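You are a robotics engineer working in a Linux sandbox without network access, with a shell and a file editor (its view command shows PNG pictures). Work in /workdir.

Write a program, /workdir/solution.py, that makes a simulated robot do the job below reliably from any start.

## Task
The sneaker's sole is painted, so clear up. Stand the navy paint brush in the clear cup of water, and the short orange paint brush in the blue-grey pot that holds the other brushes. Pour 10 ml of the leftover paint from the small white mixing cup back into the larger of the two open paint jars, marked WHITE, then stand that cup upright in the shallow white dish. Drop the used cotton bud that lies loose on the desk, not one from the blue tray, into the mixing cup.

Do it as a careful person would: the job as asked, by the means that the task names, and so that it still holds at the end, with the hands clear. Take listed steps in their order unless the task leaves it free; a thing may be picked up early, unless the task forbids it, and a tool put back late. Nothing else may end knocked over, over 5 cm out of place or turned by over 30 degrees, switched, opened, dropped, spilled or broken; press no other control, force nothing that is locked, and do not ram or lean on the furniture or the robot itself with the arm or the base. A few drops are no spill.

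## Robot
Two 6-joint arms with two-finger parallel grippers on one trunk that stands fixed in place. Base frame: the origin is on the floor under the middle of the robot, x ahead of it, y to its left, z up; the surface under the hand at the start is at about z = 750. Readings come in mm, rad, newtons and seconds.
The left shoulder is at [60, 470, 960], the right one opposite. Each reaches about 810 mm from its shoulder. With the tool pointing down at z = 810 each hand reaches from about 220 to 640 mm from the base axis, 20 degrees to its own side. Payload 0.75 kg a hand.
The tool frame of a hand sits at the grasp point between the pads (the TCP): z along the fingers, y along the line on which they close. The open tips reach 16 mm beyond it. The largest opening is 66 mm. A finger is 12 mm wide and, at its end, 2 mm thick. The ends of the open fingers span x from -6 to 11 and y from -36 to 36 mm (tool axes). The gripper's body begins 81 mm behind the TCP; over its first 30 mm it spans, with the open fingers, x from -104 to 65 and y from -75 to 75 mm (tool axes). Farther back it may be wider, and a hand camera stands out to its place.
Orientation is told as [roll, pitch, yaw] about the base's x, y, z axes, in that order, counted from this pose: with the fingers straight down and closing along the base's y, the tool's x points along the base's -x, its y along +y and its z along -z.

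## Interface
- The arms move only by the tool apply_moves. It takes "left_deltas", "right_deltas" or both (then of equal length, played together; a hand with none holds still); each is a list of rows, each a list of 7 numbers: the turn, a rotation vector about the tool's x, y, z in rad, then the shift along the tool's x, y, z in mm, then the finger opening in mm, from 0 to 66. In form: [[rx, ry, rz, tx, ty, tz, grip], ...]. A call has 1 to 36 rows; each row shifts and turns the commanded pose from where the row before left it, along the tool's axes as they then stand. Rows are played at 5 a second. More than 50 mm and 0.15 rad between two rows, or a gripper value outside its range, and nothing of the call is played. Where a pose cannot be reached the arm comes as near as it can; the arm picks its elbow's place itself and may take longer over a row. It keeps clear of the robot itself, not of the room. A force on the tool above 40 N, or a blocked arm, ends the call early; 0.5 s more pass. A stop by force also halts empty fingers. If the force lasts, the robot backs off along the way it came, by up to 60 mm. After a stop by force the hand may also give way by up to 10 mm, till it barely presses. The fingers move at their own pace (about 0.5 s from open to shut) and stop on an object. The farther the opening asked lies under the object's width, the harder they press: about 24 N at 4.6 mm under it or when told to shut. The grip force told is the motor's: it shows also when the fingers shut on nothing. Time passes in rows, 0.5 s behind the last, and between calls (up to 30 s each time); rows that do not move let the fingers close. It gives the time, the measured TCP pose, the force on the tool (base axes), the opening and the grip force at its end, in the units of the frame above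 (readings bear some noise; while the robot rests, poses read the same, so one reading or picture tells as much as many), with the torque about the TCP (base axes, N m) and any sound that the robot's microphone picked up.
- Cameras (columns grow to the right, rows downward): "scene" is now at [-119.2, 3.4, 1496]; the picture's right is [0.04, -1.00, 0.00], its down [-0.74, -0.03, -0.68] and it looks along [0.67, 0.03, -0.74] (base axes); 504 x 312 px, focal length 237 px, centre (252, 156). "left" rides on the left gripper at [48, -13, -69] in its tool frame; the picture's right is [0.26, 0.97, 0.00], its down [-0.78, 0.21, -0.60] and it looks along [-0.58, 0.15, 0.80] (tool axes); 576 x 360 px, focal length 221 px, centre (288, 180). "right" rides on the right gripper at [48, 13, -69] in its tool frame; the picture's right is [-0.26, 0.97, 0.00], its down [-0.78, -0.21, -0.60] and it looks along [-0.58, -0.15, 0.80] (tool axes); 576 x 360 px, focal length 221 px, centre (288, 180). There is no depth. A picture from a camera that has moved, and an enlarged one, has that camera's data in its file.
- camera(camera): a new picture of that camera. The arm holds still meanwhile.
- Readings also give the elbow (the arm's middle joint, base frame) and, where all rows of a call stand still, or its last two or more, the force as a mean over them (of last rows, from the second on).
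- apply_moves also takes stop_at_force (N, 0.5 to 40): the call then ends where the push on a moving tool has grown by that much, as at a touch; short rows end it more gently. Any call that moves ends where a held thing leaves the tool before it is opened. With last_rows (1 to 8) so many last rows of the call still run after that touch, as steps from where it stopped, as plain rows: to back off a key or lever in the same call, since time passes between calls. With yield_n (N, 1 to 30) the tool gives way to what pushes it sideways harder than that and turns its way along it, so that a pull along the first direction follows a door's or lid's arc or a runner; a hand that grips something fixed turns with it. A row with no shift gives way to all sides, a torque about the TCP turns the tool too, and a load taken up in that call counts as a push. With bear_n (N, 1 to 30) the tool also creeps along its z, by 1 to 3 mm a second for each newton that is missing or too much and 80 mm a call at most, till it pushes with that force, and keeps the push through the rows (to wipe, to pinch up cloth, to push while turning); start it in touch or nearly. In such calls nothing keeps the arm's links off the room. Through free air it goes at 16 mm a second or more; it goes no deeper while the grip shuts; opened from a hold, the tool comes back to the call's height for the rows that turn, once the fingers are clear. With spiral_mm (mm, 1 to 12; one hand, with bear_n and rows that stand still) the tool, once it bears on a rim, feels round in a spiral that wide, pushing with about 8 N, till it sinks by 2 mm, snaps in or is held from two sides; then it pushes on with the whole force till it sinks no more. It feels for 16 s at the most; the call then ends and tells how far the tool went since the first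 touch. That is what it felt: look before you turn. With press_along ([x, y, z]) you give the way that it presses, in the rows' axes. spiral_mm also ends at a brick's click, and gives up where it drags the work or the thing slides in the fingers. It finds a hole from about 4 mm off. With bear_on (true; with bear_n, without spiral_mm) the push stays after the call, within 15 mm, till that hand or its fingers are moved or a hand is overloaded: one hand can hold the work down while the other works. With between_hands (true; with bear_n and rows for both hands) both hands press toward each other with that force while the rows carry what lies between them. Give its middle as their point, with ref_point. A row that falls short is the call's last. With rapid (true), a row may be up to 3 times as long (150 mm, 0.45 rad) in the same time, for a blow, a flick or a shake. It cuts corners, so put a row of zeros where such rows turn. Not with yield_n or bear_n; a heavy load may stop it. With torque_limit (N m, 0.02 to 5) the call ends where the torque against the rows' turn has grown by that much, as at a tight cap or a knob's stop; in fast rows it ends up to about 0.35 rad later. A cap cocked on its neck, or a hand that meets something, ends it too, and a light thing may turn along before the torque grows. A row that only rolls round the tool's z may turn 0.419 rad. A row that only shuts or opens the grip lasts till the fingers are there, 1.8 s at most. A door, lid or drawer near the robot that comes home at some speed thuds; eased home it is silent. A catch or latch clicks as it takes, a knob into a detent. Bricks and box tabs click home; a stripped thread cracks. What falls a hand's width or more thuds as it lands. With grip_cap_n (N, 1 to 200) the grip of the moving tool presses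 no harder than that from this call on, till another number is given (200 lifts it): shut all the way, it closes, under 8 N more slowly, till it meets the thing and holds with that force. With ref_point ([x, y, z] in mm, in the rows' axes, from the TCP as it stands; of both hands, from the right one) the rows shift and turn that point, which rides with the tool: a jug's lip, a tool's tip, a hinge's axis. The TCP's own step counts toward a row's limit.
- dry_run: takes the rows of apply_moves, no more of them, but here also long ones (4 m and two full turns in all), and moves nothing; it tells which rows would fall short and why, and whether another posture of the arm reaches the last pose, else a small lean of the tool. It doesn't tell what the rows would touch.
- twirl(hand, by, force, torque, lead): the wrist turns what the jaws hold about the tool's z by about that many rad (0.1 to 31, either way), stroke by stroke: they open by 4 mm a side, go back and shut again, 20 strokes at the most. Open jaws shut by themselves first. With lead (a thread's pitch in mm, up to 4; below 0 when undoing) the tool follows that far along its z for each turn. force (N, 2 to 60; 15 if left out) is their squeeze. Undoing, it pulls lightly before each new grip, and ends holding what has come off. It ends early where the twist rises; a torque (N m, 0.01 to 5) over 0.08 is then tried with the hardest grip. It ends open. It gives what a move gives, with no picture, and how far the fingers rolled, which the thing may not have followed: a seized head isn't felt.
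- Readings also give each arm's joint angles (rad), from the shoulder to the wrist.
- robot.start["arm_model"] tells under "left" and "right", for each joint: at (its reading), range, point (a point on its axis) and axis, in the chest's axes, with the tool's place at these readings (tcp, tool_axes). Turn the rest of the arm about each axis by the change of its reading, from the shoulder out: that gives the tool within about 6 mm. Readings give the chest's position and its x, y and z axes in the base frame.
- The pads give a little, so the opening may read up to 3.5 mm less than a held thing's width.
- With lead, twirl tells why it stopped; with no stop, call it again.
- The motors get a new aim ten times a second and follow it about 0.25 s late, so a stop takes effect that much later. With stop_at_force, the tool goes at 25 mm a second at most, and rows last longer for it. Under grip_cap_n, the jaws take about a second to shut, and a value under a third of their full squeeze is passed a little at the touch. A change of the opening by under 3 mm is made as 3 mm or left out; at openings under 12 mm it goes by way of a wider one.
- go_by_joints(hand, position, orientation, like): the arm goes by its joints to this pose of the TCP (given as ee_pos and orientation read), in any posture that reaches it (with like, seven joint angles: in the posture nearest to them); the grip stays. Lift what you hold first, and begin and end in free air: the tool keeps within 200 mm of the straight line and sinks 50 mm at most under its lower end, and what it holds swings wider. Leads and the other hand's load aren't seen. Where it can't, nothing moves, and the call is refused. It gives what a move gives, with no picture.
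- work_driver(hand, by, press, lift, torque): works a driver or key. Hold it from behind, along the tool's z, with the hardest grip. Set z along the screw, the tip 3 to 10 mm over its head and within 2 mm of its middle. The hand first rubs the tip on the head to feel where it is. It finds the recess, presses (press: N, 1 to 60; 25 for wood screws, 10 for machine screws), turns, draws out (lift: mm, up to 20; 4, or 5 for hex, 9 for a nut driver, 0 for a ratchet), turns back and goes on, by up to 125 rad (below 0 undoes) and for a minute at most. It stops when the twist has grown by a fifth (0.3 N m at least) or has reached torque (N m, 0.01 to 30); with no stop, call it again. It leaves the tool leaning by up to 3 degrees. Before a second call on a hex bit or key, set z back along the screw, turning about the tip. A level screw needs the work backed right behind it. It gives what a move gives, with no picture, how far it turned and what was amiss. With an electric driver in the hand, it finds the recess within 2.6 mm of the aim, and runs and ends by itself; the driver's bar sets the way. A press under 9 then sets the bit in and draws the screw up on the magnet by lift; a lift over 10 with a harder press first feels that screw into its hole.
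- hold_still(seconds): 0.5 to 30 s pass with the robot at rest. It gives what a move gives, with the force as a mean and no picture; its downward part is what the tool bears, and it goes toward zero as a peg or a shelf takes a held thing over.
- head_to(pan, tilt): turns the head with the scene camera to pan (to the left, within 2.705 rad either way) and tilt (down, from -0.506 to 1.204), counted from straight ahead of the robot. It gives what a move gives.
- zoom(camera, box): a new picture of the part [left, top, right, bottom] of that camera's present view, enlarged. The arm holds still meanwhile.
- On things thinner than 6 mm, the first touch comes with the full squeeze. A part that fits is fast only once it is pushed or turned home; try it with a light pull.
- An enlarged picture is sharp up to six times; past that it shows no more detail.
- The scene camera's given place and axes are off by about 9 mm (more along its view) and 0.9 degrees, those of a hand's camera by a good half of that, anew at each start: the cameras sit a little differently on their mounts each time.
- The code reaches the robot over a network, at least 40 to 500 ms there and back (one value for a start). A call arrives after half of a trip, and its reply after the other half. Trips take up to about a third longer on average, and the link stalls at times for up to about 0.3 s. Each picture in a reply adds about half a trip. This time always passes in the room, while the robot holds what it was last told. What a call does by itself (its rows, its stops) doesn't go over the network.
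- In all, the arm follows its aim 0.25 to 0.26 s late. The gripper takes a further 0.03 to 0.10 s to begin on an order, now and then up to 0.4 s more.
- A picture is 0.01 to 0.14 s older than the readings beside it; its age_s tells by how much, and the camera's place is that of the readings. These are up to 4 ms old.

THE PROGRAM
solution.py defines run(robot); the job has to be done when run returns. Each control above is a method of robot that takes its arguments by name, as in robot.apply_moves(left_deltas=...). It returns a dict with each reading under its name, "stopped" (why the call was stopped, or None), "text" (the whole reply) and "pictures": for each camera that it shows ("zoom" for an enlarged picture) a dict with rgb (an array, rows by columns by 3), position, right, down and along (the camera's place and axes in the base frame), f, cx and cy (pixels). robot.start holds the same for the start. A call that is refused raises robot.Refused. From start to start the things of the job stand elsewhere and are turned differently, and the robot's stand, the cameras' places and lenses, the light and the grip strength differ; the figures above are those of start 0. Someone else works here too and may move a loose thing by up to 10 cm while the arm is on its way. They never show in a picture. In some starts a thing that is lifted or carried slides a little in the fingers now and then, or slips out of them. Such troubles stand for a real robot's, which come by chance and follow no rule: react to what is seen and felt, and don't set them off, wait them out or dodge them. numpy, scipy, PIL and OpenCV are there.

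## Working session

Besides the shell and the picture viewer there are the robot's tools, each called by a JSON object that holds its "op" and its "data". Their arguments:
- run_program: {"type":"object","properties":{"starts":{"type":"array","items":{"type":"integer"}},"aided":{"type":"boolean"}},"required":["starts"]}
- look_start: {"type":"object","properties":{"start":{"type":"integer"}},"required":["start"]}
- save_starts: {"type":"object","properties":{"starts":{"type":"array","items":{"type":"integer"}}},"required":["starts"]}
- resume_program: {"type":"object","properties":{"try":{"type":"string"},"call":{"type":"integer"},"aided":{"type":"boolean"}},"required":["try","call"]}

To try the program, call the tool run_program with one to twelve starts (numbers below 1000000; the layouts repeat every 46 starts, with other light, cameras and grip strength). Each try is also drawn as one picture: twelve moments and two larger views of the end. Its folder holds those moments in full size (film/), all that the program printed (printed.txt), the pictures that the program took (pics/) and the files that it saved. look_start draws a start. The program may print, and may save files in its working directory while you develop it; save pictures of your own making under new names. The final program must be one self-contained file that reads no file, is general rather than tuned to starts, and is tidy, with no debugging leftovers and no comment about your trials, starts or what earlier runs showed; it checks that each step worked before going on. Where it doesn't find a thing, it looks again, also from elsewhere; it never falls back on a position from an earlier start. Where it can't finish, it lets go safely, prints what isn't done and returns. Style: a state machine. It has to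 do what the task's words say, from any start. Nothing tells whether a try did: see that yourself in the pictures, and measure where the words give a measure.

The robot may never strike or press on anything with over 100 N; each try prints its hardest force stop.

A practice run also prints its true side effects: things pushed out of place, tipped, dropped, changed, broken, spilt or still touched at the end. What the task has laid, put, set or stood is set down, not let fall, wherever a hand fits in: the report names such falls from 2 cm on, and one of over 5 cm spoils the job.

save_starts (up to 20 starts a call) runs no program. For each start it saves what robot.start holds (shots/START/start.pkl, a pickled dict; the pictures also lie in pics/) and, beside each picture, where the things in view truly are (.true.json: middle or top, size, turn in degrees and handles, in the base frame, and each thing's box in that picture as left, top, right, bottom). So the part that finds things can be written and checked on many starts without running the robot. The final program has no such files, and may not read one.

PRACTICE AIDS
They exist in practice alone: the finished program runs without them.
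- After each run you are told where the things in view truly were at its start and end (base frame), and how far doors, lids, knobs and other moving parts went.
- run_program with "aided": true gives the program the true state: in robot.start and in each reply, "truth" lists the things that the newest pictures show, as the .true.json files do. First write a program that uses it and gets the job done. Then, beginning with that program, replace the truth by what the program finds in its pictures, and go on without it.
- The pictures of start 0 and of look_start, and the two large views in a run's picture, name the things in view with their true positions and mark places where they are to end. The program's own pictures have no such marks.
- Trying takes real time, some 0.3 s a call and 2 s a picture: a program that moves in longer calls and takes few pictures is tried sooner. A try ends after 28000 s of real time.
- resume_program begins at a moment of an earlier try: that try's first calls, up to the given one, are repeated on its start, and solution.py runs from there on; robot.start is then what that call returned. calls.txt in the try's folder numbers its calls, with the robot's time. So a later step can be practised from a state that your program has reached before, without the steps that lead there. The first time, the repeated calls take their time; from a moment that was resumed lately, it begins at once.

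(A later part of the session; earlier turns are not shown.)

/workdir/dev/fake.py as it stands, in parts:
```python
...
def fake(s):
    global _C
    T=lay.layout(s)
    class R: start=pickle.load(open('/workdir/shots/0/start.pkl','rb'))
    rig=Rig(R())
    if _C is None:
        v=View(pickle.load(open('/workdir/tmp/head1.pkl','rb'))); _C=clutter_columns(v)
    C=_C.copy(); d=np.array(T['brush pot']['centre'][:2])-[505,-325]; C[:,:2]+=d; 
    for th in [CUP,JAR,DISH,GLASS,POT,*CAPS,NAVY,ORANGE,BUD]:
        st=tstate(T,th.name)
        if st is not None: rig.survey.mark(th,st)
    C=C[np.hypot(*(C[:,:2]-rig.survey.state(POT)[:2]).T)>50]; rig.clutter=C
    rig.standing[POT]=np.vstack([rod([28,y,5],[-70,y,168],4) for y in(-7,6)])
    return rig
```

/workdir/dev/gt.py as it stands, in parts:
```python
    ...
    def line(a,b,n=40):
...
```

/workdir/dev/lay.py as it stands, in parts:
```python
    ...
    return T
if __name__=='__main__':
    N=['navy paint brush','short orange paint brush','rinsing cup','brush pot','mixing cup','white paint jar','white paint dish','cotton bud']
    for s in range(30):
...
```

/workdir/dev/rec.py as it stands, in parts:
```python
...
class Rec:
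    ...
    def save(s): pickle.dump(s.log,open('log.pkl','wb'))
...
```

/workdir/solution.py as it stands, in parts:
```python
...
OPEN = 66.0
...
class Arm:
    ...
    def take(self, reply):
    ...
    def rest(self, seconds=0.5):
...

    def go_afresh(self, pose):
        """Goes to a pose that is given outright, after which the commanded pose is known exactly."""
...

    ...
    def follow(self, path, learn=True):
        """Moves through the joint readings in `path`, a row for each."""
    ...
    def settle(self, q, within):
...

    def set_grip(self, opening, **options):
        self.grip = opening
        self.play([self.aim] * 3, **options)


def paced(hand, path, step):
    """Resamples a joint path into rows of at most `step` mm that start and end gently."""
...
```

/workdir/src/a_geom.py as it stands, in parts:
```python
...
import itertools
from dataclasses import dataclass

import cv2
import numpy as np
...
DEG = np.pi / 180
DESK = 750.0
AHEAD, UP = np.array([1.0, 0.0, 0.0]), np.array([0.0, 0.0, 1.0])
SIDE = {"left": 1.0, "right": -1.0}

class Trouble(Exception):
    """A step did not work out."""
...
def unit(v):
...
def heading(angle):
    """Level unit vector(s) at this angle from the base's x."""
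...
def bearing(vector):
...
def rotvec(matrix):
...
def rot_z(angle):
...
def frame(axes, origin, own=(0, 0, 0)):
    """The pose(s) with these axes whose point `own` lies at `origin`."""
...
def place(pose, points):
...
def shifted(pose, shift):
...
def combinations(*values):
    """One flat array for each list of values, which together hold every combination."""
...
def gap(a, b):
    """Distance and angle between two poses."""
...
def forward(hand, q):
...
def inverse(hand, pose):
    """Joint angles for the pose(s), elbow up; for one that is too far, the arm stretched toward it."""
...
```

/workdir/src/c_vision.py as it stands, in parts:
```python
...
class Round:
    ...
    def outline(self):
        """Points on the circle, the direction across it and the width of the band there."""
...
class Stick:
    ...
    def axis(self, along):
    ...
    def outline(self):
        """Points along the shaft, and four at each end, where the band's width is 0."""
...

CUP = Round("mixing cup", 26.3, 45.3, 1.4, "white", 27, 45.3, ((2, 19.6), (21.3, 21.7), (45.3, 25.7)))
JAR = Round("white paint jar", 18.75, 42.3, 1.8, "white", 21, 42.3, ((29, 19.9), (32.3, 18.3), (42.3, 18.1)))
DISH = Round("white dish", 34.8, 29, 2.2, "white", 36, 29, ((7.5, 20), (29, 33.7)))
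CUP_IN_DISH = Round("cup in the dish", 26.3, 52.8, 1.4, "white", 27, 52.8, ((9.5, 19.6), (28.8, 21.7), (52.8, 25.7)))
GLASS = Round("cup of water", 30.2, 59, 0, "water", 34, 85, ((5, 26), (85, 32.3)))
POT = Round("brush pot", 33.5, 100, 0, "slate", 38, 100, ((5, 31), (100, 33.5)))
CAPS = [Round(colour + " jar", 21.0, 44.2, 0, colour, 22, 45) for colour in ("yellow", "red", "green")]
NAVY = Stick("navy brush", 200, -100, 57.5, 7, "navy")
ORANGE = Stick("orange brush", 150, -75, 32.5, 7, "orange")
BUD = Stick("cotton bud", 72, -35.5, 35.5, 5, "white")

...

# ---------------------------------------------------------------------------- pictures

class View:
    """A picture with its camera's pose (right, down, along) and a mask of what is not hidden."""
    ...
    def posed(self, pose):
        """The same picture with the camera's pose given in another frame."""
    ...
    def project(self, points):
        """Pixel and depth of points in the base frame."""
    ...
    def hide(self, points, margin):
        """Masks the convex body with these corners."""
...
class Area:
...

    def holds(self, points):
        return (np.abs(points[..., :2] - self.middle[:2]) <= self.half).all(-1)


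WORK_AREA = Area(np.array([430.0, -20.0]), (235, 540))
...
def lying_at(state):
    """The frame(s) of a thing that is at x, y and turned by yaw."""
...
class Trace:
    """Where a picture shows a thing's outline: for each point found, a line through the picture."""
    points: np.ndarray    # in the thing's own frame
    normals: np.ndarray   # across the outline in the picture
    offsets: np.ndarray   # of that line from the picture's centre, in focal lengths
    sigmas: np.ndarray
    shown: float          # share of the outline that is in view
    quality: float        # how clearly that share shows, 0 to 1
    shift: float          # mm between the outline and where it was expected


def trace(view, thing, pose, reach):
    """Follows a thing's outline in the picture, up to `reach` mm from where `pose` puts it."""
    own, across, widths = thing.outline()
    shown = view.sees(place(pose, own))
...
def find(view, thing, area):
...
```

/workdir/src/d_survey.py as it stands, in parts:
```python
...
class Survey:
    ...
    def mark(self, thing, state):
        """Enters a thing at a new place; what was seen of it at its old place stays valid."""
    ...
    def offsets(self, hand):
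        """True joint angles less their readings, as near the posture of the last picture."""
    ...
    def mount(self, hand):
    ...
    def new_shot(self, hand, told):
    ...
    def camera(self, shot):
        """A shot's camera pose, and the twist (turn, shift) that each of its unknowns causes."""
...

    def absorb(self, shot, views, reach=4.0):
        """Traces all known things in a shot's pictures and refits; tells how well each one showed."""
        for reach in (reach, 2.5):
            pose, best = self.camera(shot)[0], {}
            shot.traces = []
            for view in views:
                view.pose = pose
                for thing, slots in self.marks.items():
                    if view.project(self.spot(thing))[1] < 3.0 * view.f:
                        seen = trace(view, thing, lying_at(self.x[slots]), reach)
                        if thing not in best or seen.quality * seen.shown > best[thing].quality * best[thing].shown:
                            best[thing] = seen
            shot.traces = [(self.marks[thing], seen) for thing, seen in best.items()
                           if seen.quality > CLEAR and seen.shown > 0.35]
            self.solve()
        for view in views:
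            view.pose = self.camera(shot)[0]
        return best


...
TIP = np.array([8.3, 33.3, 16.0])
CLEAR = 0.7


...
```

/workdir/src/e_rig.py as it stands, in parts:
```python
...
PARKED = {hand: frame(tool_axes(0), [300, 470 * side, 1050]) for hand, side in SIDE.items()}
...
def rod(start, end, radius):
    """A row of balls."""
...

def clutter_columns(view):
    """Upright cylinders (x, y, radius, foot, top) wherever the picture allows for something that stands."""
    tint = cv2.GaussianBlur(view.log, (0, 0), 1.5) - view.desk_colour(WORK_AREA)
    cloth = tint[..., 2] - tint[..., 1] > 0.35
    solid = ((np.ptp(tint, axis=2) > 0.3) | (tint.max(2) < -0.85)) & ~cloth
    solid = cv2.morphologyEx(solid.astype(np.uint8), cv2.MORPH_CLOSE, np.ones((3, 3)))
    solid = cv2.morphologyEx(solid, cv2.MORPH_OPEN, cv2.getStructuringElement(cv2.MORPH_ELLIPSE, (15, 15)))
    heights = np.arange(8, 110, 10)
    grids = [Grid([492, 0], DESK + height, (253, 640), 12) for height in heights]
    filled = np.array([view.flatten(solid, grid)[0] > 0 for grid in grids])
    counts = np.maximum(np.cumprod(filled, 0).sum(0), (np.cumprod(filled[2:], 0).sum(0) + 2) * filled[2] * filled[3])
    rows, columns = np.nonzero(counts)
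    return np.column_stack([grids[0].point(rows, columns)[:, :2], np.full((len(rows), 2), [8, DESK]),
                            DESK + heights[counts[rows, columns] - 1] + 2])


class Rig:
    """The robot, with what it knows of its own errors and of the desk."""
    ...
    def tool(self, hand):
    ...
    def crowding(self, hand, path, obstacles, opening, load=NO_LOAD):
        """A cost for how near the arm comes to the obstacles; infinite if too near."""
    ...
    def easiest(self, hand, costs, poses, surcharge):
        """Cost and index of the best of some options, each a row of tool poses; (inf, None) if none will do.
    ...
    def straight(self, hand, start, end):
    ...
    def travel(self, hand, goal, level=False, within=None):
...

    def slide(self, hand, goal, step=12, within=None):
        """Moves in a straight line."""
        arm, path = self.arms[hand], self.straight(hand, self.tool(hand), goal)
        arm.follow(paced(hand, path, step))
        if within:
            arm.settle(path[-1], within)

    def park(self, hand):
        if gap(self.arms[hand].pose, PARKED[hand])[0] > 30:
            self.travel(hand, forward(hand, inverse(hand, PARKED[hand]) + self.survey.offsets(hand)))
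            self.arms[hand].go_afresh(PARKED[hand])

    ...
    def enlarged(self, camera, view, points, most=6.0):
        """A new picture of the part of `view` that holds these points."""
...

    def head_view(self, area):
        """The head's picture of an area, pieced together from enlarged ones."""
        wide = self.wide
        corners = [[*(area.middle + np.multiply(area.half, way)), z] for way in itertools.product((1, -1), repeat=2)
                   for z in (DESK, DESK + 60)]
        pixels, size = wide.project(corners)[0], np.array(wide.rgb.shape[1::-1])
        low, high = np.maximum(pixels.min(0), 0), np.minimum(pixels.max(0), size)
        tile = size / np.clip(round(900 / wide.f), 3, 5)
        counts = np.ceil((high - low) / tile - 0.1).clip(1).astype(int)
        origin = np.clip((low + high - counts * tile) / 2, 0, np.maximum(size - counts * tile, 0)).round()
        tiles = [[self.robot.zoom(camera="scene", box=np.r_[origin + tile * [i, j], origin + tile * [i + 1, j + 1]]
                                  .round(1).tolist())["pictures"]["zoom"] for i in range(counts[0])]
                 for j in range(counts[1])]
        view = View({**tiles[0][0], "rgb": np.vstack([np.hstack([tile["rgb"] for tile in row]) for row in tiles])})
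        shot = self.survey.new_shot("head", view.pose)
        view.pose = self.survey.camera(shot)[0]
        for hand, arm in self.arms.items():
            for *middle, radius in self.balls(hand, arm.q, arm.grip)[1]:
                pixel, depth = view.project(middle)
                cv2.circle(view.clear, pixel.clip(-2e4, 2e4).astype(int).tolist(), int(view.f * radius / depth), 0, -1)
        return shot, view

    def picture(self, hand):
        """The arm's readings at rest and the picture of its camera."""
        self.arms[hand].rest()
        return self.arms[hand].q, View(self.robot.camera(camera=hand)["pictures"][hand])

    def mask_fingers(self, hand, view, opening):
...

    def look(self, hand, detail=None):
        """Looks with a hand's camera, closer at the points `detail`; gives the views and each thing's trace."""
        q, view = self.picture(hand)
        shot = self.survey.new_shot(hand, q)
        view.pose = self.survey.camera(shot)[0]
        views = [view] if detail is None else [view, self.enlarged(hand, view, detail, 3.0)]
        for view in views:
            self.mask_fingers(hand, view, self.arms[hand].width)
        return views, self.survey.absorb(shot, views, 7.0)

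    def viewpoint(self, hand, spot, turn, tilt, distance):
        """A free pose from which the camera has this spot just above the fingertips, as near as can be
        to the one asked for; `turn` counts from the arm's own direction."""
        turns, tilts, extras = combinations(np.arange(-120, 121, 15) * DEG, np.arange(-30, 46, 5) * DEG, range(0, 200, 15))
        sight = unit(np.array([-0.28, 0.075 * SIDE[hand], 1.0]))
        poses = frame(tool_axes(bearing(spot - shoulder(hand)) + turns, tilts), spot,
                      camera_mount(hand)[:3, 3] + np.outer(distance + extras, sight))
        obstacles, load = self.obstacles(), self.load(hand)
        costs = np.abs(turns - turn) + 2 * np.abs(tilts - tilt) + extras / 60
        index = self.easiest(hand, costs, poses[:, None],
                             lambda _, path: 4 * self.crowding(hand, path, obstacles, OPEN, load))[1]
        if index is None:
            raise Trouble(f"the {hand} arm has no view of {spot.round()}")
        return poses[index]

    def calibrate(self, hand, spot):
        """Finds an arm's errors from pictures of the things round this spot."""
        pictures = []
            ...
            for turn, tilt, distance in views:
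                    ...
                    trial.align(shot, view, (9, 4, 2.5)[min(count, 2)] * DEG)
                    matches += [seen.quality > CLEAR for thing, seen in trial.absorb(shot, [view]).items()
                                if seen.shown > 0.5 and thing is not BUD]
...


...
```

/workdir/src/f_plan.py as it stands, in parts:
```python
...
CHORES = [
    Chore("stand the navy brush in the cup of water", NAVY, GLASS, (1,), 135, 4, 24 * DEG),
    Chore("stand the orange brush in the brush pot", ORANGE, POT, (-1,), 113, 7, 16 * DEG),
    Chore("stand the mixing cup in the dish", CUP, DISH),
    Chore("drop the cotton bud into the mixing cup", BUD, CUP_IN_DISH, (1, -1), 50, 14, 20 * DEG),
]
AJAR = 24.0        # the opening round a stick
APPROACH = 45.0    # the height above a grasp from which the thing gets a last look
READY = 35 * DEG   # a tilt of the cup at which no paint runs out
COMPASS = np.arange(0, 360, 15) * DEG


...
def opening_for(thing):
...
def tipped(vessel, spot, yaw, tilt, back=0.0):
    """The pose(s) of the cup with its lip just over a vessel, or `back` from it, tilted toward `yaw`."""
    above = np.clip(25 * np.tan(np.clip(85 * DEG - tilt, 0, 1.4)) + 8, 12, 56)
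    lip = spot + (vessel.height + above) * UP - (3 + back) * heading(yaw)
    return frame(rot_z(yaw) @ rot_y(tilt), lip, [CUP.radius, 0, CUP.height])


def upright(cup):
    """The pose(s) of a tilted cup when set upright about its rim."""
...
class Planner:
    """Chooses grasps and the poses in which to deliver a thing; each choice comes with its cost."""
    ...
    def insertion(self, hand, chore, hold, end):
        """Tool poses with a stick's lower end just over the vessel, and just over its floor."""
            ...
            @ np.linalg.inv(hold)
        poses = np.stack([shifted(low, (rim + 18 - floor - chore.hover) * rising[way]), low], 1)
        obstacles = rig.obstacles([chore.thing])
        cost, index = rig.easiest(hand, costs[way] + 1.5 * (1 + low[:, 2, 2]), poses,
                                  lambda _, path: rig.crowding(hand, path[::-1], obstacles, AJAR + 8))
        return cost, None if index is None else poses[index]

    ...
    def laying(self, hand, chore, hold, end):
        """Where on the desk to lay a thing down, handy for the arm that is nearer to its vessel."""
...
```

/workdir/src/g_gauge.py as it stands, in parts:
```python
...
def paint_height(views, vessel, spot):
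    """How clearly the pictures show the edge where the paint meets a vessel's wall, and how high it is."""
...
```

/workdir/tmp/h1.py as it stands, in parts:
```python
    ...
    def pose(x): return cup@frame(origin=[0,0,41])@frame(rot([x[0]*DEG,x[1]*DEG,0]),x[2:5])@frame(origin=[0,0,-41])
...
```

View /workdir/tmp/a.png

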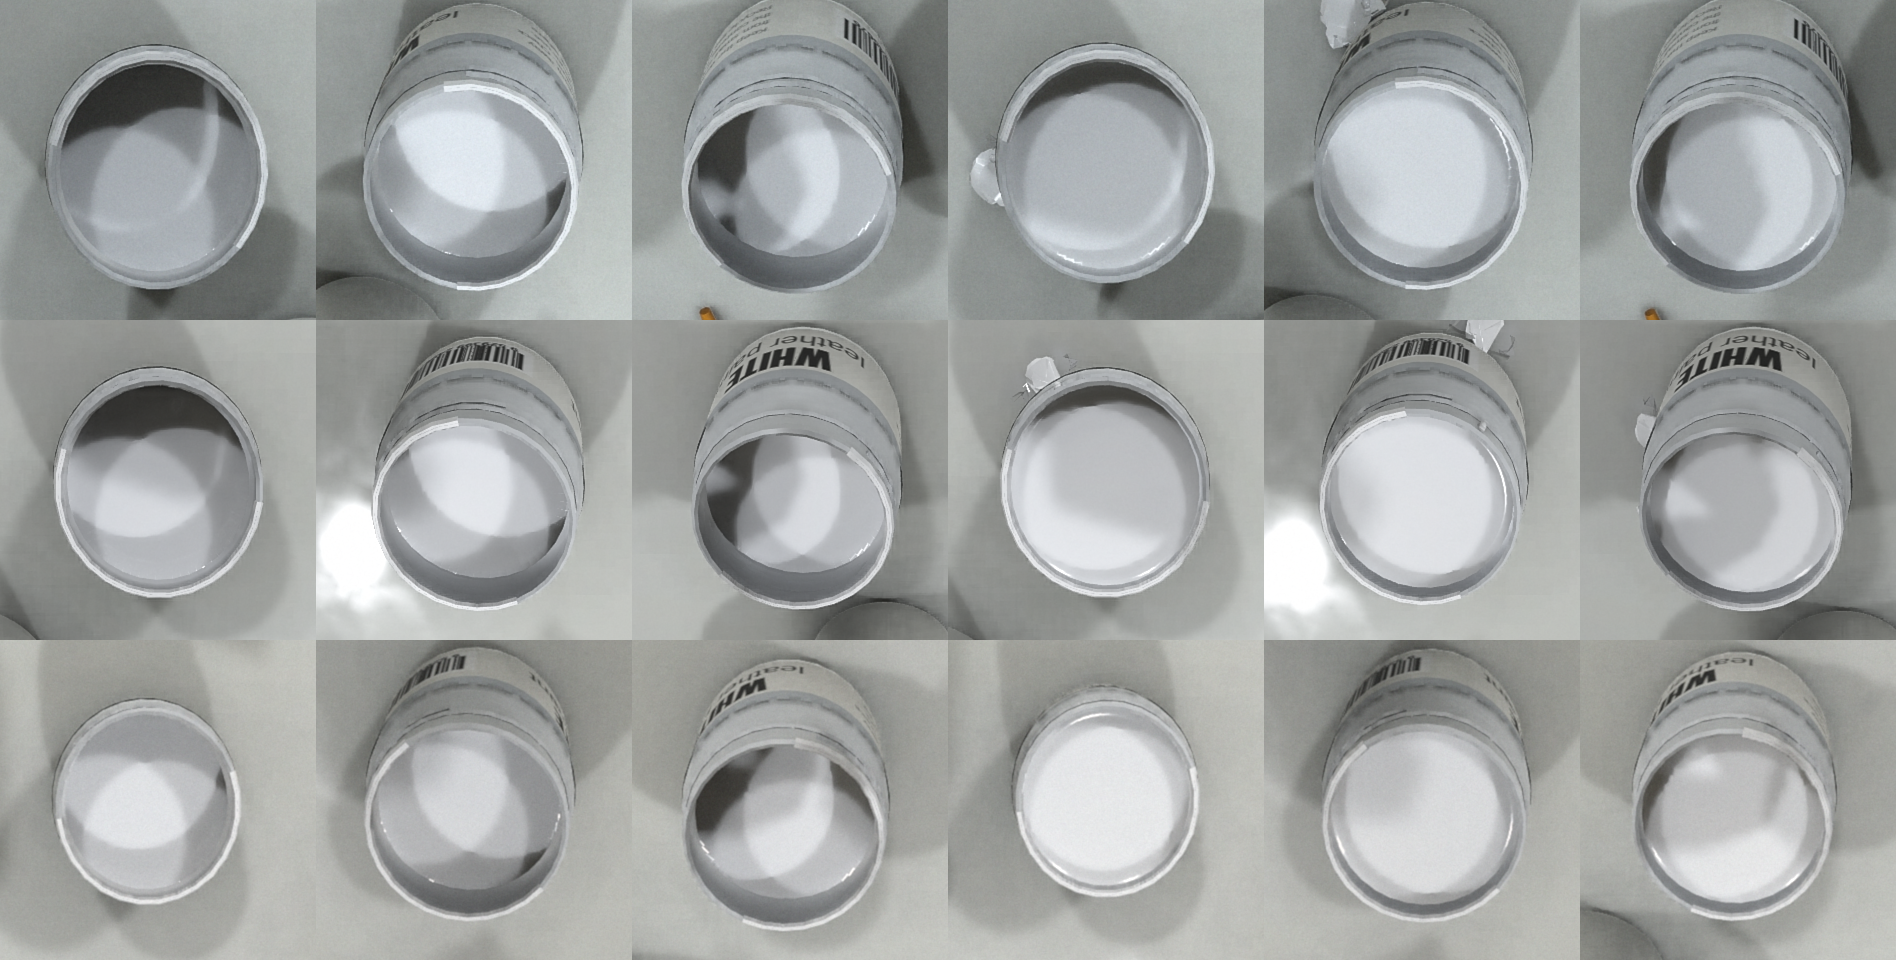

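```bash
cd /workdir && python - <<'E'
p='/workdir/src/e_rig.py'; s=open(p).read()
a=s.index("    def head_view(self, area):"); b=s.index("    def picture(self, hand):")
s=s[:a]+'''    def head_view(self, area, height=60):
        """The head's picture of an area up to that height, pieced together from enlarged ones."""
        wide = self.wide
        pixels, size = wide.project(area.corners(height))[0], np.array(wide.rgb.shape[1::-1])
        low, high = np.maximum(pixels.min(0), 0), np.minimum(pixels.max(0), size)
        tile = size / np.clip(round(900 / wide.f), 3, 5)
        counts = np.ceil((high - low) / tile - 0.1).clip(1).astype(int)
        origin = np.clip((low + high - counts * tile) / 2, 0, np.maximum(size - counts * tile, 0)).round()
        tiles = [[self.robot.zoom(camera="scene", box=np.r_[origin + tile * [i, j], origin + tile * [i + 1, j + 1]]
                                  .round(1).tolist())["pictures"]["zoom"] for i in range(counts[0])]
                 for j in range(counts[1])]
        view = View({**tiles[0][0], "rgb": np.vstack([np.hstack([tile["rgb"] for tile in row]) for row in tiles])})
        shot = self.survey.new_shot("head", view.pose)
        view.pose = self.survey.camera(shot)[0]
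        for hand, arm in self.arms.items():
            for *middle, radius in self.balls(hand, arm.q, arm.grip)[1]:
                pixel, depth = view.project(middle)
                cv2.circle(view.clear, pixel.clip(-2e4, 2e4).astype(int).tolist(), int(view.f * radius / depth), 0, -1)
        return shot, view

    def hiding(self, hand, q, points):
        """The share of these points that the arm hides from the head."""
        balls, eye = self.balls(hand, q, 0)[1], self.wide.pose[:3, 3]
        return (np.linalg.norm(np.cross(unit(points - eye)[:, None], balls[:, :3] - eye), axis=2) < balls[:, 3]).any(1).mean()

'''+s[b:]
a=s.index("    def look(self, hand, detail=None):"); b=s.index("    def viewpoint(")
s=s[:a]+'''    def look(self, hand, detail=None, most=3.0):
        """Looks with a hand's camera, closer at the points `detail`; gives the views and each thing's trace."""
        q, view = self.picture(hand)
        shot = self.survey.new_shot(hand, q)
        view.pose = self.survey.camera(shot)[0]
        views = [view] if detail is None else [view, self.enlarged(hand, view, detail, most)]
        for view in views:
            self.mask_fingers(hand, view, self.arms[hand].width)
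            if hand in self.held:
                thing, hold = self.held[hand]
                view.posed(self.survey.mount(hand)).hide(place(hold, hull(thing)), 2)
        return views, self.survey.absorb(shot, views, 7.0)

'''+s[b:]
s=s.replace('''def clutter_columns(view):''','''def hull(thing):
    """Corners of a convex body round a thing, in its own frame."""
    if isinstance(thing, Stick):
        return thing.axis([-thing.length / 2, thing.length / 2]).repeat(2, 0) + np.outer([1, -1, 1, -1], [0, thing.thick / 2, 0])
    return np.vstack([thing.girth * heading(COMPASS) + thing.height * UP, 0.8 * thing.girth * heading(COMPASS)])


def clutter_columns(view):''')
open(p,'w').write(s)
p='/workdir/src/c_vision.py'; s=open(p).read()
s=s.replace('''    def holds(self, points):
''','''    def corners(self, height):
        ways = np.column_stack(combinations((1, -1), (1, -1), (0, 1)))
        return np.r_[self.middle[:2], DESK] + ways * [*self.half, height]

    def holds(self, points):
''')
open(p,'w').write(s)
p='/workdir/src/a_geom.py'; s=open(p).read()
s=s.replace('''SIDE = {''','''COMPASS = np.arange(0, 360, 15) * DEG
SIDE = {''')
open(p,'w').write(s)
p='/workdir/src/f_plan.py'; s=open(p).read()
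s=s.replace("COMPASS = np.arange(0, 360, 15) * DEG\n","")
s=s.replace('''        poses = np.stack([shifted(low, (rim + 18 - floor - chore.hover) * rising[way]), low], 1)
        obstacles = rig.obstacles([chore.thing])
        cost, index = rig.easiest(hand, costs[way] + 1.5 * (1 + low[:, 2, 2]), poses,
                                  lambda _, path: rig.crowding(hand, path[::-1], obstacles, AJAR + 8))
''','''        poses = np.stack([shifted(low, (rim + 25 - floor - chore.hover) * rising[way]), low], 1)
        obstacles, opening = rig.obstacles([chore.thing]), spot + vessel.outline()[0]

        def surcharge(_, path):
            return rig.crowding(hand, path[::-1], obstacles, AJAR + 8) + 3 * rig.hiding(hand, path[0], opening)

        cost, index = rig.easiest(hand, costs[way] + 1.5 * (1 + low[:, 2, 2]), poses, surcharge)
''')
open(p,'w').write(s)
E
cat > src/h_job.py <<'E'
# ---------------------------------------------------------------------------- the job

DOSE = 10.0        # ml
TRIES = 6          # mishaps after which a chore is given up


class Job:
    """The state machine: each state is a method that gives the next one."""

    def __init__(self, robot):
        self.robot, self.rig = robot, Rig(robot)
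        self.planner = Planner(self.rig)
        self.chores, self.undone = list(CHORES), []
        self.on_desk = [CUP, JAR, DISH, GLASS, POT, *CAPS, NAVY, ORANGE]
        self.grasp, self.relaying = None, False
        self.way_out = None          # a hand and the pose by which it leaves a tight place
        self.tilt = None             # at which the cup has lost the dose
        self.poured = False
        self.mishaps = self.relays = 0

    def run(self):
        state = self.wake
        while state:
            try:
                state = state()
            except (Trouble, self.robot.Refused) as trouble:
                print(f"trouble: {trouble}")
                self.mishaps += 1
                state = self.recover if self.mishaps < 2 * TRIES else None
        for chore in self.undone + self.chores:
            print(f"not done: {chore.words}")

    @property
    def survey(self):
        return self.rig.survey

    @property
    def chore(self):
        return self.chores[0]

    # -------- finding things

    def wake(self):
        for hand, arm in self.rig.arms.items():
            arm.go_afresh(PARKED[hand])
        self.robot.head_to(pan=0, tilt=0.95)
        self.rig.wide = View(self.robot.camera(camera="scene")["pictures"]["scene"])
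        return self.look_over

    def look_over(self):
        """With the arms out of the way, the head finds whatever is not where it was."""
        rig, survey = self.rig, self.survey
        for hand in SIDE:
            rig.park(hand)
        shot, view = rig.head_view(WORK_AREA)
        lost = [thing for thing in self.on_desk if thing not in survey.marks
                or not shows(trace(view, thing, lying_at(survey.state(thing)), 3.0))]
        for thing in lost:
            survey.marks.pop(thing, None)
        for thing in lost:
            self.locate(view, thing, WORK_AREA)
        survey.absorb(shot, [view], things=lost)
        rig.clutter = clutter_columns(view)
        for thing in survey.marks:
            if isinstance(thing, Round):
                apart = np.linalg.norm(rig.clutter[:, :2] - survey.state(thing)[:2], axis=1)
                rig.clutter = rig.clutter[apart > thing.girth + 12]
        self.overview = view
        return self.choose

    def locate(self, view, thing, area):
        """Marks a thing if the picture shows it in the area, at a place that no other thing takes."""
        others = [(self.survey.spot(other), other.girth) for other in self.survey.marks
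                  if other is not thing and isinstance(other, Round)]
        for _, state in find(view, thing, area):
            free = all(np.linalg.norm(state[:2] - spot[:2]) > girth for spot, girth in others)
            if free and shows(trace(view, thing, lying_at(state), 3.0)):
                self.survey.mark(thing, state)
                return True
        return False

    def calibrate(self, hand):
        spots = sorted((self.survey.spot(thing, 30) for thing in self.survey.marks),
                       key=lambda spot: np.linalg.norm(spot[:2] - [380, 150 * SIDE[hand]]))
        self.rig.calibrate(hand, np.mean(spots[:4], 0))
        self.rig.park(hand)
        return self.choose

    def search(self, thing):
        raise Trouble(f"the {thing.name} is nowhere to be seen")

    def confirm(self, thing, seen):
        if thing not in seen or not shows(seen[thing]):
            raise Trouble(f"the {thing.name} is not where it was")

    # -------- choosing and picking up

    def choose(self):
        rig = self.rig
        if not self.chores:
            return None
        if self.mishaps >= TRIES:
            return self.lay_down if rig.held else self.give_up
        for hand in SIDE:
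            if hand not in self.survey.tips:
                return partial(self.calibrate, hand)
        chore = self.chore
        pouring = chore.thing is CUP and not self.poured
        for thing in [chore.vessel] + [JAR] * pouring + [chore.thing, BUD] * (not rig.held):
            if thing not in self.survey.marks:
                return self.lay_down if rig.held else partial(self.search, thing)
        if rig.held:
            return self.delivery()
        if pouring and self.tilt is None:
            return self.gauge
        cost, self.grasp = min((self.planner.grasp(hand, chore, True, pouring) for hand in SIDE), key=lambda plan: plan[0])
        self.relaying = False
        if cost > 14 + 10 * self.relays:
            least, grasp = min((self.planner.grasp(hand, chore, False, False) for hand in SIDE), key=lambda plan: plan[0])
            if cost - least > 10 and self.relays < 2:
                self.grasp, self.relaying = grasp, True
        if self.grasp is None:
            raise Trouble(f"no hand can take the {chore.thing.name} where it has to go")
        return self.pick

    def delivery(self):
        if self.relaying:
            return self.lay_down
        if isinstance(self.chore.thing, Stick):
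            return self.insert
        return self.stand_cup if self.poured else self.pour

    def pick(self):
        rig, thing, grasp = self.rig, self.chore.thing, self.grasp
        hand, arm = grasp.hand, rig.arms[grasp.hand]

        def taking(height):
            return shifted(lying_at(self.survey.state(thing)) @ grasp.tool, height * UP)

        arm.set_grip(opening_for(thing))
        rig.travel(hand, taking(APPROACH), within=2)
        self.survey.mark(thing, self.survey.state(thing))
        self.confirm(thing, rig.look(hand)[1])
        self.way_out = hand, taking(APPROACH + 15)
        rig.slide(hand, taking(22), within=1.5)
        if isinstance(thing, Stick):
            rig.slide(hand, taking(6), 6, within=1.5)
            rig.slide(hand, taking(-3 - min(self.mishaps, 3)), 3, learn=False)
            arm.set_grip(0, grip_cap_n=200)
        else:
            rig.slide(hand, taking(0), 6, within=1.5)
            arm.set_grip(0, grip_cap_n=10)
        rig.held[hand] = thing, grasp.hold
        del self.survey.marks[thing]
        if thing in self.on_desk:
            self.on_desk.remove(thing)
        self.leave()
        self.check_hold()
        return self.delivery()

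    def leave(self):
        if self.way_out:
            (hand, pose), self.way_out = self.way_out, None
            self.rig.slide(hand, pose, 9)

    def check_hold(self, view=None):
        """Finds how the thing now sits in the fingers; tells by how much it has turned there."""
        rig, hand = self.rig, self.grasp.hand
        thing, hold = rig.held[hand]
        view = (view or rig.picture(hand)[1]).posed(self.survey.mount(hand))
        view.clear = np.ones_like(view.clear)
        rig.mask_fingers(hand, view, rig.arms[hand].width)
        clarity, found = fit_hold(view, thing, hold)
        if thing is CUP:
            if rig.arms[hand].width < 40:
                raise Trouble(f"the {thing.name} is not in the hand")
            rig.held[hand] = thing, found
        return gap(hold, found)[1]

    # -------- delivering

    def insert(self):
        rig, chore, hand = self.rig, self.chore, self.grasp.hand
        arm, (thing, hold) = rig.arms[hand], rig.held[hand]
        poses = self.planner.insertion(hand, chore, hold, self.grasp.end)[1]
        if poses is None:
            return self.lay_down
        over, low = poses
        rig.travel(hand, over, within=3)
        views, seen = rig.look(hand)
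        self.check_hold(views[0])
        view = rig.head_view(Area(self.survey.spot(chore.vessel), (60, 60)), 200)[1]
        self.way_out = hand, over
        rig.slide(hand, low, 8, within=3)
        arm.set_grip(AJAR + 8)
        del rig.held[hand]
        arm.rest(1.0)
        self.way_out = hand, shifted(low, -55 * low[:3, 2])
        self.leave()
        stick = low @ hold
        top = -self.grasp.end * stick[:3, 0]
        if thing is NAVY:
            rig.standing[GLASS] = rod(-23 * heading(bearing(top)) + 5 * UP, 87 * heading(bearing(top)) + 171 * UP, 8)
        return self.verify

    def verify(self):
        return self.next_chore

    def gauge(self):
        """Measures the paint in the cup, and from that the tilt at which the dose has run out."""
        rig, views = self.rig, []
        hand = nearer_hand(self.survey.spot(CUP))
        rig.arms[hand].set_grip(OPEN)
        for turn, tilt in ((-40, 12), (0, -12), (40, 12)):
            rig.travel(hand, rig.viewpoint(hand, self.survey.spot(CUP, 35), turn * DEG, tilt * DEG, 140))
            pictures, seen = rig.look(hand, place(lying_at(self.survey.state(CUP)), 1.1 * hull(CUP)))
            self.confirm(CUP, seen)
            views.append(pictures[-1])
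        self.level = paint_height(views, CUP, self.survey.spot(CUP))
        self.tilt = (76 + 3.1 * (21.3 - self.level[1])) * DEG
        return self.choose

    def approach(self, vessel, plan):
        """Brings the cup to where its hand sees the vessel over the lip; gives the direction, that pose and the views."""
        rig, hand = self.rig, self.grasp.hand
        way = plan(hand, rig.held[hand][1])[1]
        if way is None:
            raise Trouble(f"the cup cannot be brought to the {vessel.name}")
        yaw, ready = way
        rig.travel(hand, upright(ready) @ np.linalg.inv(rig.held[hand][1]), level=True)
        self.way_out = hand, rig.tool(hand)
        self.carry([ready], 12, 3)
        return yaw, ready, self.look_past_cup(vessel)

    def look_past_cup(self, vessel):
        views, seen = self.rig.look(self.grasp.hand, place(lying_at(self.survey.state(vessel)), 1.2 * hull(vessel)), 4.0)
        turn = self.check_hold(views[0])
        self.confirm(vessel, seen)
        return views[1], turn

    def carry(self, cups, step, within=None):
        """Moves the held cup through these poses."""
        rig, hand = self.rig, self.grasp.hand
        tools = [rig.tool(hand), *(np.array(cups) @ np.linalg.inv(rig.held[hand][1]))]
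        path = [q for start, end in itertools.pairwise(tools) for q in rig.straight(hand, start, end)]
        rig.arms[hand].follow(paced(hand, path, step))
        if within:
            rig.arms[hand].settle(path[-1], within)

    def pour(self):
        yaw, ready, (before, _) = self.approach(JAR, self.planner.pour)
        arc = tipped(JAR, self.survey.spot(JAR), np.full(9, yaw), np.linspace(READY, self.tilt, 9))
        self.carry(arc[:2], 12, 2)
        self.carry(arc[2:], 10, 1.5)
        self.rig.arms[self.grasp.hand].rest(7)
        self.carry([*arc[-2::-1], ready], 14, 3)
        self.poured = True
        after, turn = self.look_past_cup(JAR)
        self.leave()
        return self.stand_cup

    def stand_cup(self):
        rig, hand = self.rig, self.grasp.hand
        yaw = self.approach(DISH, self.planner.setting)[0]
        spot = self.survey.spot(DISH)
        self.carry([frame(rot_z(yaw), spot + 50 * UP)], 12, 2)
        self.way_out = hand, rig.tool(hand)
        self.carry([frame(rot_z(yaw), spot + 20 * UP)], 8, 1.5)
        self.carry([frame(rot_z(yaw), spot + (DISH.bore[0][0] - 0.5) * UP)], 4, 1.5)
        rig.arms[hand].set_grip(OPEN)
        del rig.held[hand]
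        self.on_desk.append(CUP_IN_DISH)
        self.survey.mark(CUP_IN_DISH, self.survey.state(DISH))
        self.way_out = hand, shifted(rig.tool(hand), 55 * UP)
        self.leave()
        return self.verify

    def lay_down(self):
        """Lays the thing on a free place of the desk, from where it is easier to take."""
        rig, hand = self.rig, self.grasp.hand
        thing, hold = rig.held[hand]
        state = self.planner.laying(hand, self.chore, hold, self.grasp.end)[1]
        if state is None:
            raise Trouble(f"there is no place to lay the {thing.name} down")
        low = lying_at(state) @ np.linalg.inv(hold)
        rig.travel(hand, shifted(low, APPROACH * UP), level=thing is CUP, within=3)
        rig.look(hand)
        self.way_out = hand, shifted(low, (APPROACH + 15) * UP)
        rig.slide(hand, shifted(low, 10 * UP), 8, within=2)
        rig.slide(hand, low, 4, learn=False)
        rig.arms[hand].set_grip(opening_for(thing))
        del rig.held[hand]
        self.survey.mark(thing, state)
        if thing is not BUD:
            self.on_desk.append(thing)
        self.relays += 1
        self.leave()
        return self.look_over

    # -------- going on

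    def next_chore(self):
        self.chores.pop(0)
        self.mishaps = self.relays = 0
        return self.look_over

    def give_up(self):
        self.undone.append(self.chore)
        return self.next_chore

    def recover(self):
        self.leave()
        return self.look_over


def shows(seen):
    return seen.quality > CLEAR and seen.shown > 0.35


def nearer_hand(spot):
    return "left" if spot[1] > 0 else "right"


def run(robot):
    Job(robot).run()
E
python - <<'E'
p='/workdir/src/a_geom.py'; s=open(p).read()
s=s.replace("from dataclasses import dataclass\n","from dataclasses import dataclass\nfrom functools import partial\n")
open(p,'w').write(s)
p='/workdir/src/d_survey.py'; s=open(p).read()
s=s.replace('''    def absorb(self, shot, views, reach=4.0):
        """Traces all known things in a shot's pictures and refits; tells how well each one showed."""''','''    def absorb(self, shot, views, reach=4.0, things=None):
        """Traces these things, or all known ones, in a shot's pictures and refits; tells how well each showed."""''')
s=s.replace("if view.project(self.spot(thing))[1] < 3.0 * view.f:","if (things is None or thing in things) and view.project(self.spot(thing))[1] < 3.0 * view.f:")
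s=s.replace('''            shot.traces = [(self.marks[thing], seen) for thing, seen in best.items()
                           if seen.quality > CLEAR and seen.shown > 0.35]''','''            shot.traces = [(self.marks[thing], seen) for thing, seen in best.items() if seen.clear]''')
s=s.replace("CLEAR = 0.7\n","")
open(p,'w').write(s)
p='/workdir/src/c_vision.py'; s=open(p).read()
s=s.replace('''    shift: float          # mm between the outline and where it was expected
''','''    shift: float          # mm between the outline and where it was expected

    @property
    def clear(self):
        return self.quality > 0.7 and self.shown > 0.35
''')
open(p,'w').write(s)
p='/workdir/src/e_rig.py'; s=open(p).read()
s=s.replace("matches += [seen.quality > CLEAR for","matches += [seen.clear for")
s=s.replace('''    def slide(self, hand, goal, step=12, within=None):
        """Moves in a straight line."""
        arm, path = self.arms[hand], self.straight(hand, self.tool(hand), goal)
        arm.follow(paced(hand, path, step))''','''    def slide(self, hand, goal, step=12, within=None, learn=True):
        """Moves in a straight line."""
        arm, path = self.arms[hand], self.straight(hand, self.tool(hand), goal)
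        arm.follow(paced(hand, path, step), learn)''')
s=s.replace('''            self.travel(hand, forward(hand, inverse(hand, PARKED[hand]) + self.survey.offsets(hand)))
            self.arms[hand].go_afresh(PARKED[hand])''','''            self.travel(hand, forward(hand, inverse(hand, PARKED[hand]) + self.survey.offsets(hand)))
            self.arms[hand].go_afresh(PARKED[hand])''')
open(p,'w').write(s)
p='/workdir/src/h_job.py'; s=open(p).read()
s=s.replace("not shows(trace(view, thing, lying_at(survey.state(thing)), 3.0))]","not trace(view, thing, lying_at(survey.state(thing)), 3.0).clear]")
s=s.replace("shows(trace(view, thing, lying_at(state), 3.0))","trace(view, thing, lying_at(state), 3.0).clear")
s=s.replace("not shows(seen[thing])","not seen[thing].clear")
s=s.replace('''def shows(seen):
    return seen.quality > CLEAR and seen.shown > 0.35


''','')
open(p,'w').write(s)
p='/workdir/src/f_plan.py'; s=open(p).read()
s=s.replace('''    lip = spot + (vessel.height + above) * UP - (3 + back) * heading(yaw)''','''    lip = spot + np.multiply.outer(vessel.height + above, UP) - (3 + back) * heading(yaw)''')
open(p,'w').write(s)
E
cat > mk <<'E'
#!/bin/bash
cd /workdir; cat src/[a-h]_*.py "$@" > solution.py
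E
cat > dev/j1.py <<'E'


LOG=open('dbg.txt','w')
def dbg(*a): print(*a,file=LOG,flush=True)
TN={'mixing cup':'mixing cup','cup in the dish':'mixing cup','white paint jar':'white paint jar','white dish':'white paint dish','cup of water':'rinsing cup','brush pot':'brush pot','navy brush':'navy paint brush','orange brush':'short orange paint brush','cotton bud':'cotton bud'}
def wrap(cls,name,after=None):
    f=getattr(cls,name)
    def g(self,*a,**k):
        R=REC[0]; old=R.tag; R.tag=(old+'/' if old else '')+name+(':'+JOB[0].chores[0].thing.name.split()[0] if not old and JOB[0].chores else '')
        if not old: dbg('== %s t=%.0f call %d'%(R.tag,max(x.clock for x in JOB[0].rig.arms.values()),len(R.log)),*[getattr(x,'name',x) for x in a])
        try:
            o=f(self,*a,**k)
            if after: after(self,o,*a,**k)
            return o
        except Exception as e:
            if not old: dbg('   !!',repr(e)[:300])
            raise
        finally: R.tag=old
    setattr(cls,name,g)
REC=[None]; JOB=[None]
def note(**k): REC[0].log[-1][2].setdefault('note',{}).update(k)
def snapshot(rig): S=rig.survey; return dict(marks={t.name:S.state(t).copy() for t in S.marks},held={h:(t.name,H) for h,(t,H) in rig.held.items()},tools={h:rig.tool(h) for h in SIDE},mounts={h:S.mount(h) for h in SIDE},widths={h:a.width for h,a in rig.arms.items()},standing={v.name:b for v,b in rig.standing.items()})
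def a_look(rig,o,hand,*a,**k):
    V,seen=o; P=[e for e in REC[0].log if e[2].get('pictures')][-len(V):]
    for e,v in zip(P,V): e[2]['note']=dict(snapshot(rig),pose=v.pose,clear=np.packbits(v.clear))
    dbg('   look',hand[0],' '.join('%s %.2f/%.1f/%.1f'%(t.name.split()[-1 if t in(CUP,JAR,DISH,GLASS,POT,BUD) else 0],s.quality,s.shown,s.shift) for t,s in seen.items() if s.shown>.3))
def a_head(rig,o,*a,**k): note(**snapshot(rig),pose=o[1].pose,mosaic=dict(rgb=o[1].rgb,f=o[1].f,centre=o[1].centre),clear=np.packbits(o[1].clear))
def a_pic(rig,o,hand): note(**snapshot(rig),pose=rig.tool(hand)@rig.survey.mount(hand))
def a_over(job,o):
    S=job.survey; T=REC[0].truth
    dbg('   '+' '.join('%s %s'%(t.name.split()[-1 if t in(CUP,JAR,DISH,GLASS,POT,BUD) else 0],(S.state(t)[:2]-(T[TN[t.name]]['centre'][:2] if T.get(TN.get(t.name)) else 0)).round().astype(int) if t in S.marks else 'MISSING') for t in job.on_desk if t not in CAPS or t not in S.marks))
_fit=fit_hold
def fit_hold(view,thing,hold):
    c,h=_fit(view,thing,hold); D=h@np.linalg.inv(hold); a=JOB[0].rig.arms[JOB[0].grasp.hand]; dbg('   hold %.2f'%c,(rotvec(D[:3,:3])/DEG).round(1),D[:3,3].round(1),'width',a.width); return c,h
def a_choose(job,o):
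    g=job.grasp
    if getattr(o,'__name__','')=='g' and g is not None and not job.rig.held: dbg('   grasp',g.hand,'relay' if job.relaying else '','z',g.tool[:3,2].round(2),'y',g.tool[:3,1].round(2),g.end)
def a_grip(arm,o,opening,**k):
    if opening==0: dbg('   shut: width',arm.width,'force',arm.force,'toe z %.1f'%(min(place(JOB[0].rig.tool(arm.hand),[[x,y,16] for x in(-5.5,8.3) for y in(-2,2)])[:,2])-DESK))
for n in 'wake look_over calibrate search choose pick insert verify gauge pour stand_cup lay_down recover give_up'.split(): wrap(Job,n,{'look_over':a_over,'choose':a_choose,'gauge':lambda j,o:dbg('   level',j.level,j.tilt/DEG)}.get(n))
wrap(Rig,'look',a_look); wrap(Rig,'head_view',a_head); wrap(Rig,'picture',a_pic); wrap(Arm,'set_grip',a_grip)
def run(robot):
    r=REC[0]=Rec(robot); job=JOB[0]=Job(r)
    try: job.run()
    finally: r.save()
E
cat > dev/j2.py <<'E'
def t_search(self,thing):
    rig=self.rig; T=REC[0].truth; t=T[TN[thing.name]]; st=np.r_[t['centre'][:2],np.radians(t['yaw'])]
    rig.standing[POT]=np.vstack([rod([28,y,5],[-70,y,168],4) for y in(-7,6)])
    F=find(self.overview,BUD,WORK_AREA); dbg('   cands',[(round(float(c),2),int(np.hypot(*(s[:2]-st[:2])))) for c,s in F])
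    for s in [s for c,s in F if np.hypot(*(s[:2]-st[:2]))>40][:1]+[st]:
        spot=np.r_[s[:2],DESK]; hand=nearer_hand(spot)
        rig.park('left' if hand=='right' else 'right')
        rig.travel(hand,rig.viewpoint(hand,spot,0,-10*DEG,200))
        if s is st: self.survey.mark(thing,st)
        rig.look(hand,Area(spot,(70,70)).corners(0))
    rig.park(hand)
    return self.choose
def t_verify(self):
    rig=self.rig; hand=self.grasp.hand; v=self.chore.vessel; spot=self.survey.spot(v,v.height*.8)
    rig.arms[hand].set_grip(OPEN)
    rig.travel(hand,rig.viewpoint(hand,spot,0,0,160 if v.height<60 else 230))
    rig.look(hand,place(lying_at(self.survey.state(v)),hull(v)*1.5))
    if v is GLASS:
        rig.travel(hand,rig.viewpoint(hand,self.survey.spot(POT,100),30*DEG,0,230)); rig.look(hand,place(lying_at(self.survey.state(POT)),hull(POT)*1.7))
    return self.next_chore
Job.search=t_search; Job.verify=t_verify; wrap(Job,'search'); wrap(Job,'verify')
E
sed -i 's/    rig=Rig(R())/    rig=Rig(R()); rig.wide=View(pickle.load(open("\/workdir\/tmp\/head1.pkl","rb")))/' dev/fake.py
./py tmp/pl.py "[0,1,2]"; ./mk dev/rec.py dev/j1.py dev/j2.py && python -c "import ast;ast.parse(open('/workdir/solution.py').read())"
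```

```text
 0 | r 1.8 z52 | r 7.6 z65 | l 0.1 tau28 p0.0 s0.0 | l 4.3 z25  5s
 1 | r 1.8 z48 | r 3.7 z42 | l 0.1 tau28 p0.0 s0.0 | r 6.3 z43  4s
 2 | r 2.9 z50 | r 5.6 z66 | l 0.1 tau28 p0.0 s0.0 | l 3.5 z30  3s
```

{"op": "run_program", "data": {"starts": [0,2], "aided": true}}

```text
start 0: the program ran to its end; ended at 464 s after 380 calls; force stops 0; side effects: none; picture: runs/010_start0/film.png
truly, at the start (base frame, mm): navy paint brush middle [391.0, -273.0, 753.0], turned 79.0 degrees; rinsing cup middle [490.0, -2.0, 793.0], turned -123.0 degrees; short orange paint brush middle [296.0, 21.0, 753.0], turned 166.0 degrees; brush pot middle [505.0, -225.0, 800.0], turned 180.0 degrees; mixing cup middle [343.0, 189.0, 773.0], turned 171.0 degrees; white paint jar middle [439.0, 181.0, 771.0], turned 26.0 degrees; white paint dish middle [314.0, 403.0, 764.0], turned 56.0 degrees; cotton bud middle [514.0, 84.0, 752.0], turned -163.0 degrees; red paint brush middle [485.0, -232.0, 838.0], turned 179.0 degrees; yellow paint brush middle [484.0, -219.0, 837.0], turned -178.0 degrees; wax dauber middle [492.0, -142.0, 785.0], turned -180.0 degrees; yellow jar cap middle [484.0, 346.0, 789.0], turned -90.0 degrees; yellow paint jar middle [484.0, 346.0, 771.0], turned -90.0 degrees; folded cleaning cloth middle [555.0, 210.0, 753.0], its own corners [[617.0, 280.0, 751.0], [610.0, 281.0, 753.0], [611.0, 277.0, 754.0], [615.0, 273.0, 756.0]], 27% lying open; black jar cap middle [486.0, 422.0, 789.0], turned -90.0 degrees; red jar cap middle [547.0, 366.0, 789.0], turned -90.0 degrees
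truly, at the end (base frame, mm): rinsing cup middle [490.0, -2.0, 793.0], turned -123.0 degrees; short orange paint brush middle [296.0, 21.0, 753.0], turned 166.0 degrees; brush pot middle [505.0, -225.0, 800.0], turned 180.0 degrees; mixing cup middle [343.0, 189.0, 773.0], turned 171.0 degrees; white paint jar middle [439.0, 181.0, 771.0], turned 26.0 degrees; white paint dish middle [314.0, 403.0, 764.0], turned 56.0 degrees; cotton bud middle [514.0, 84.0, 752.0], turned -163.0 degrees; black jar cap middle [486.0, 422.0, 789.0], turned -90.0 degrees; yellow jar cap middle [484.0, 346.0, 789.0], turned -90.0 degrees; black paint jar middle [486.0, 422.0, 771.0], turned -90.0 degrees; yellow paint jar middle [484.0, 346.0, 771.0], turned -90.0 degrees; red paint brush middle [485.0, -232.0, 838.0], turned 179.0 degrees; red jar cap middle [547.0, 366.0, 789.0], turned -90.0 degrees; yellow paint brush middle [484.0, -219.0, 837.0], turned -178.0 degrees; red paint jar middle [547.0, 366.0, 771.0], turned -90.0 degrees; sponge middle [520.0, 630.0, 766.0]
truly, parts that move: kitchen scale tare button slides from 0 (shut) to 2 (open) mm: -0 at the start, -0 to -0 on the way, -0 at the end
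trouble: the orange brush is not where it was
trouble: the orange brush is not where it was
trouble: the orange brush is not where it was
trouble: the orange brush is not where it was
trouble: the orange brush is not where it was
trouble: the orange brush is not where it was
trouble: the mixing cup is not where it was
trouble: the mixing cup is not where it was
trouble: the mixing cup is not where it was
trouble: the mixing cup is not where it was
trouble: the mixing cup is not where it was
trouble: the mixing cup is not where it was
trouble: the cotton bud is not where it was
trouble: the cotton bud is not where it was
trouble: the cotton bud is not where it was
trouble: the cotton bud is not where it was
trouble: the cotton bud is not where it was
trouble: the cotton bud is not where it was
not done: stand the orange brush in the brush pot
not done: stand the mixing cup in the dish
not done: drop the cotton bud into the mixing cup

start 2: the program ran to its end; ended at 675 s after 380 calls; force stops 1, the hardest at 40 N; side effects: paint dish was pushed out of place; paint dish is still touched; picture: runs/010_start2/film.png
truly, at the start (base frame, mm): navy paint brush middle [303.0, -379.0, 753.0], turned -15.0 degrees; rinsing cup middle [457.0, -94.0, 793.0], turned 133.0 degrees; short orange paint brush middle [324.0, -217.0, 753.0], turned -22.0 degrees; brush pot middle [505.0, -275.0, 800.0], turned 180.0 degrees; mixing cup middle [335.0, 107.0, 773.0], turned 68.0 degrees; white paint jar middle [318.0, 179.0, 771.0], turned -171.0 degrees; white paint dish middle [328.0, 353.0, 764.0], turned -180.0 degrees; cotton bud middle [561.0, 17.0, 752.0], turned -10.0 degrees; red paint brush middle [485.0, -282.0, 838.0], turned 179.0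 degrees; yellow paint brush middle [484.0, -269.0, 837.0], turned -178.0 degrees; wax dauber middle [492.0, -192.0, 785.0], turned 180.0 degrees; yellow jar cap middle [484.0, 296.0, 789.0], turned -90.0 degrees; open wax tin middle [590.0, -245.0, 760.0], turned 180.0 degrees; folded cleaning cloth middle [555.0, 160.0, 753.0], its own corners [[617.0, 230.0, 751.0], [610.0, 230.0, 753.0], [611.0, 226.0, 754.0], [615.0, 223.0, 756.0]], 27% lying open; yellow paint jar middle [484.0, 296.0, 771.0], turned -90.0 degrees; red jar cap middle [547.0, 316.0, 789.0], turned -90.0 degrees
truly, at the end (base frame, mm): rinsing cup middle [457.0, -94.0, 793.0], turned 133.0 degrees; brush pot middle [505.0, -275.0, 800.0], turned 180.0 degrees; mixing cup middle [291.0, 471.0, 1040.0], turned 7.0 degrees; white paint jar middle [318.0, 179.0, 771.0], turned -171.0 degrees; white paint dish middle [280.0, 471.0, 1028.0], turned 120.0 degrees; cotton bud middle [560.0, 17.0, 752.0], turned -10.0 degrees; black jar cap middle [486.0, 372.0, 789.0], turned -90.0 degrees; black paint jar middle [486.0, 372.0, 771.0], turned -90.0 degrees; yellow jar cap middle [484.0, 296.0, 789.0], turned -90.0 degrees; sponge middle [520.0, 580.0, 766.0]; yellow paint jar middle [484.0, 296.0, 771.0], turned -90.0 degrees; red jar cap middle [547.0, 316.0, 789.0], turned -90.0 degrees; kitchen scale tare button middle [504.0, -655.0, 769.0], slid to -0.0 (shut 0.0, open 2.0); small spray bottle middle [530.0, 720.0, 862.0], turned -150.0 degrees; right desk drawer middle [309.0, -485.0, 633.0], slid to 0.0 (shut 0.0, open 220.0); green jar cap middle [610.0, 328.0, 789.0], turned -90.0 degrees
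truly, parts that move: kitchen scale tare button slides from 0 (shut) to 2 (open) mm: -0 at the start, -0 to -0 on the way, -0 at the end; right desk drawer slides from 0 (shut) to 220 (open) mm: 0 at the start, 0 to 0 on the way, 0 at the end; left desk drawer slides from 0 (shut) to 220 (open) mm: 0 at the start, 0 to 0 on the way, 0 at the end
trouble: the right arm was stopped: stopped in row 5 (right hand): the force on the tool passed its limit at 40 N (the readings are from after the stop); the commanded pose is now the measured one
trouble: the orange brush is not where it was
trouble: the cotton bud is not where it was
trouble: the cotton bud is not where it was
trouble: the cotton bud is not where it was
trouble: the cotton bud is not where it was
trouble: the cotton bud is not where it was
trouble: the cotton bud is not where it was
not done: drop the cotton bud into the mixing cup
```

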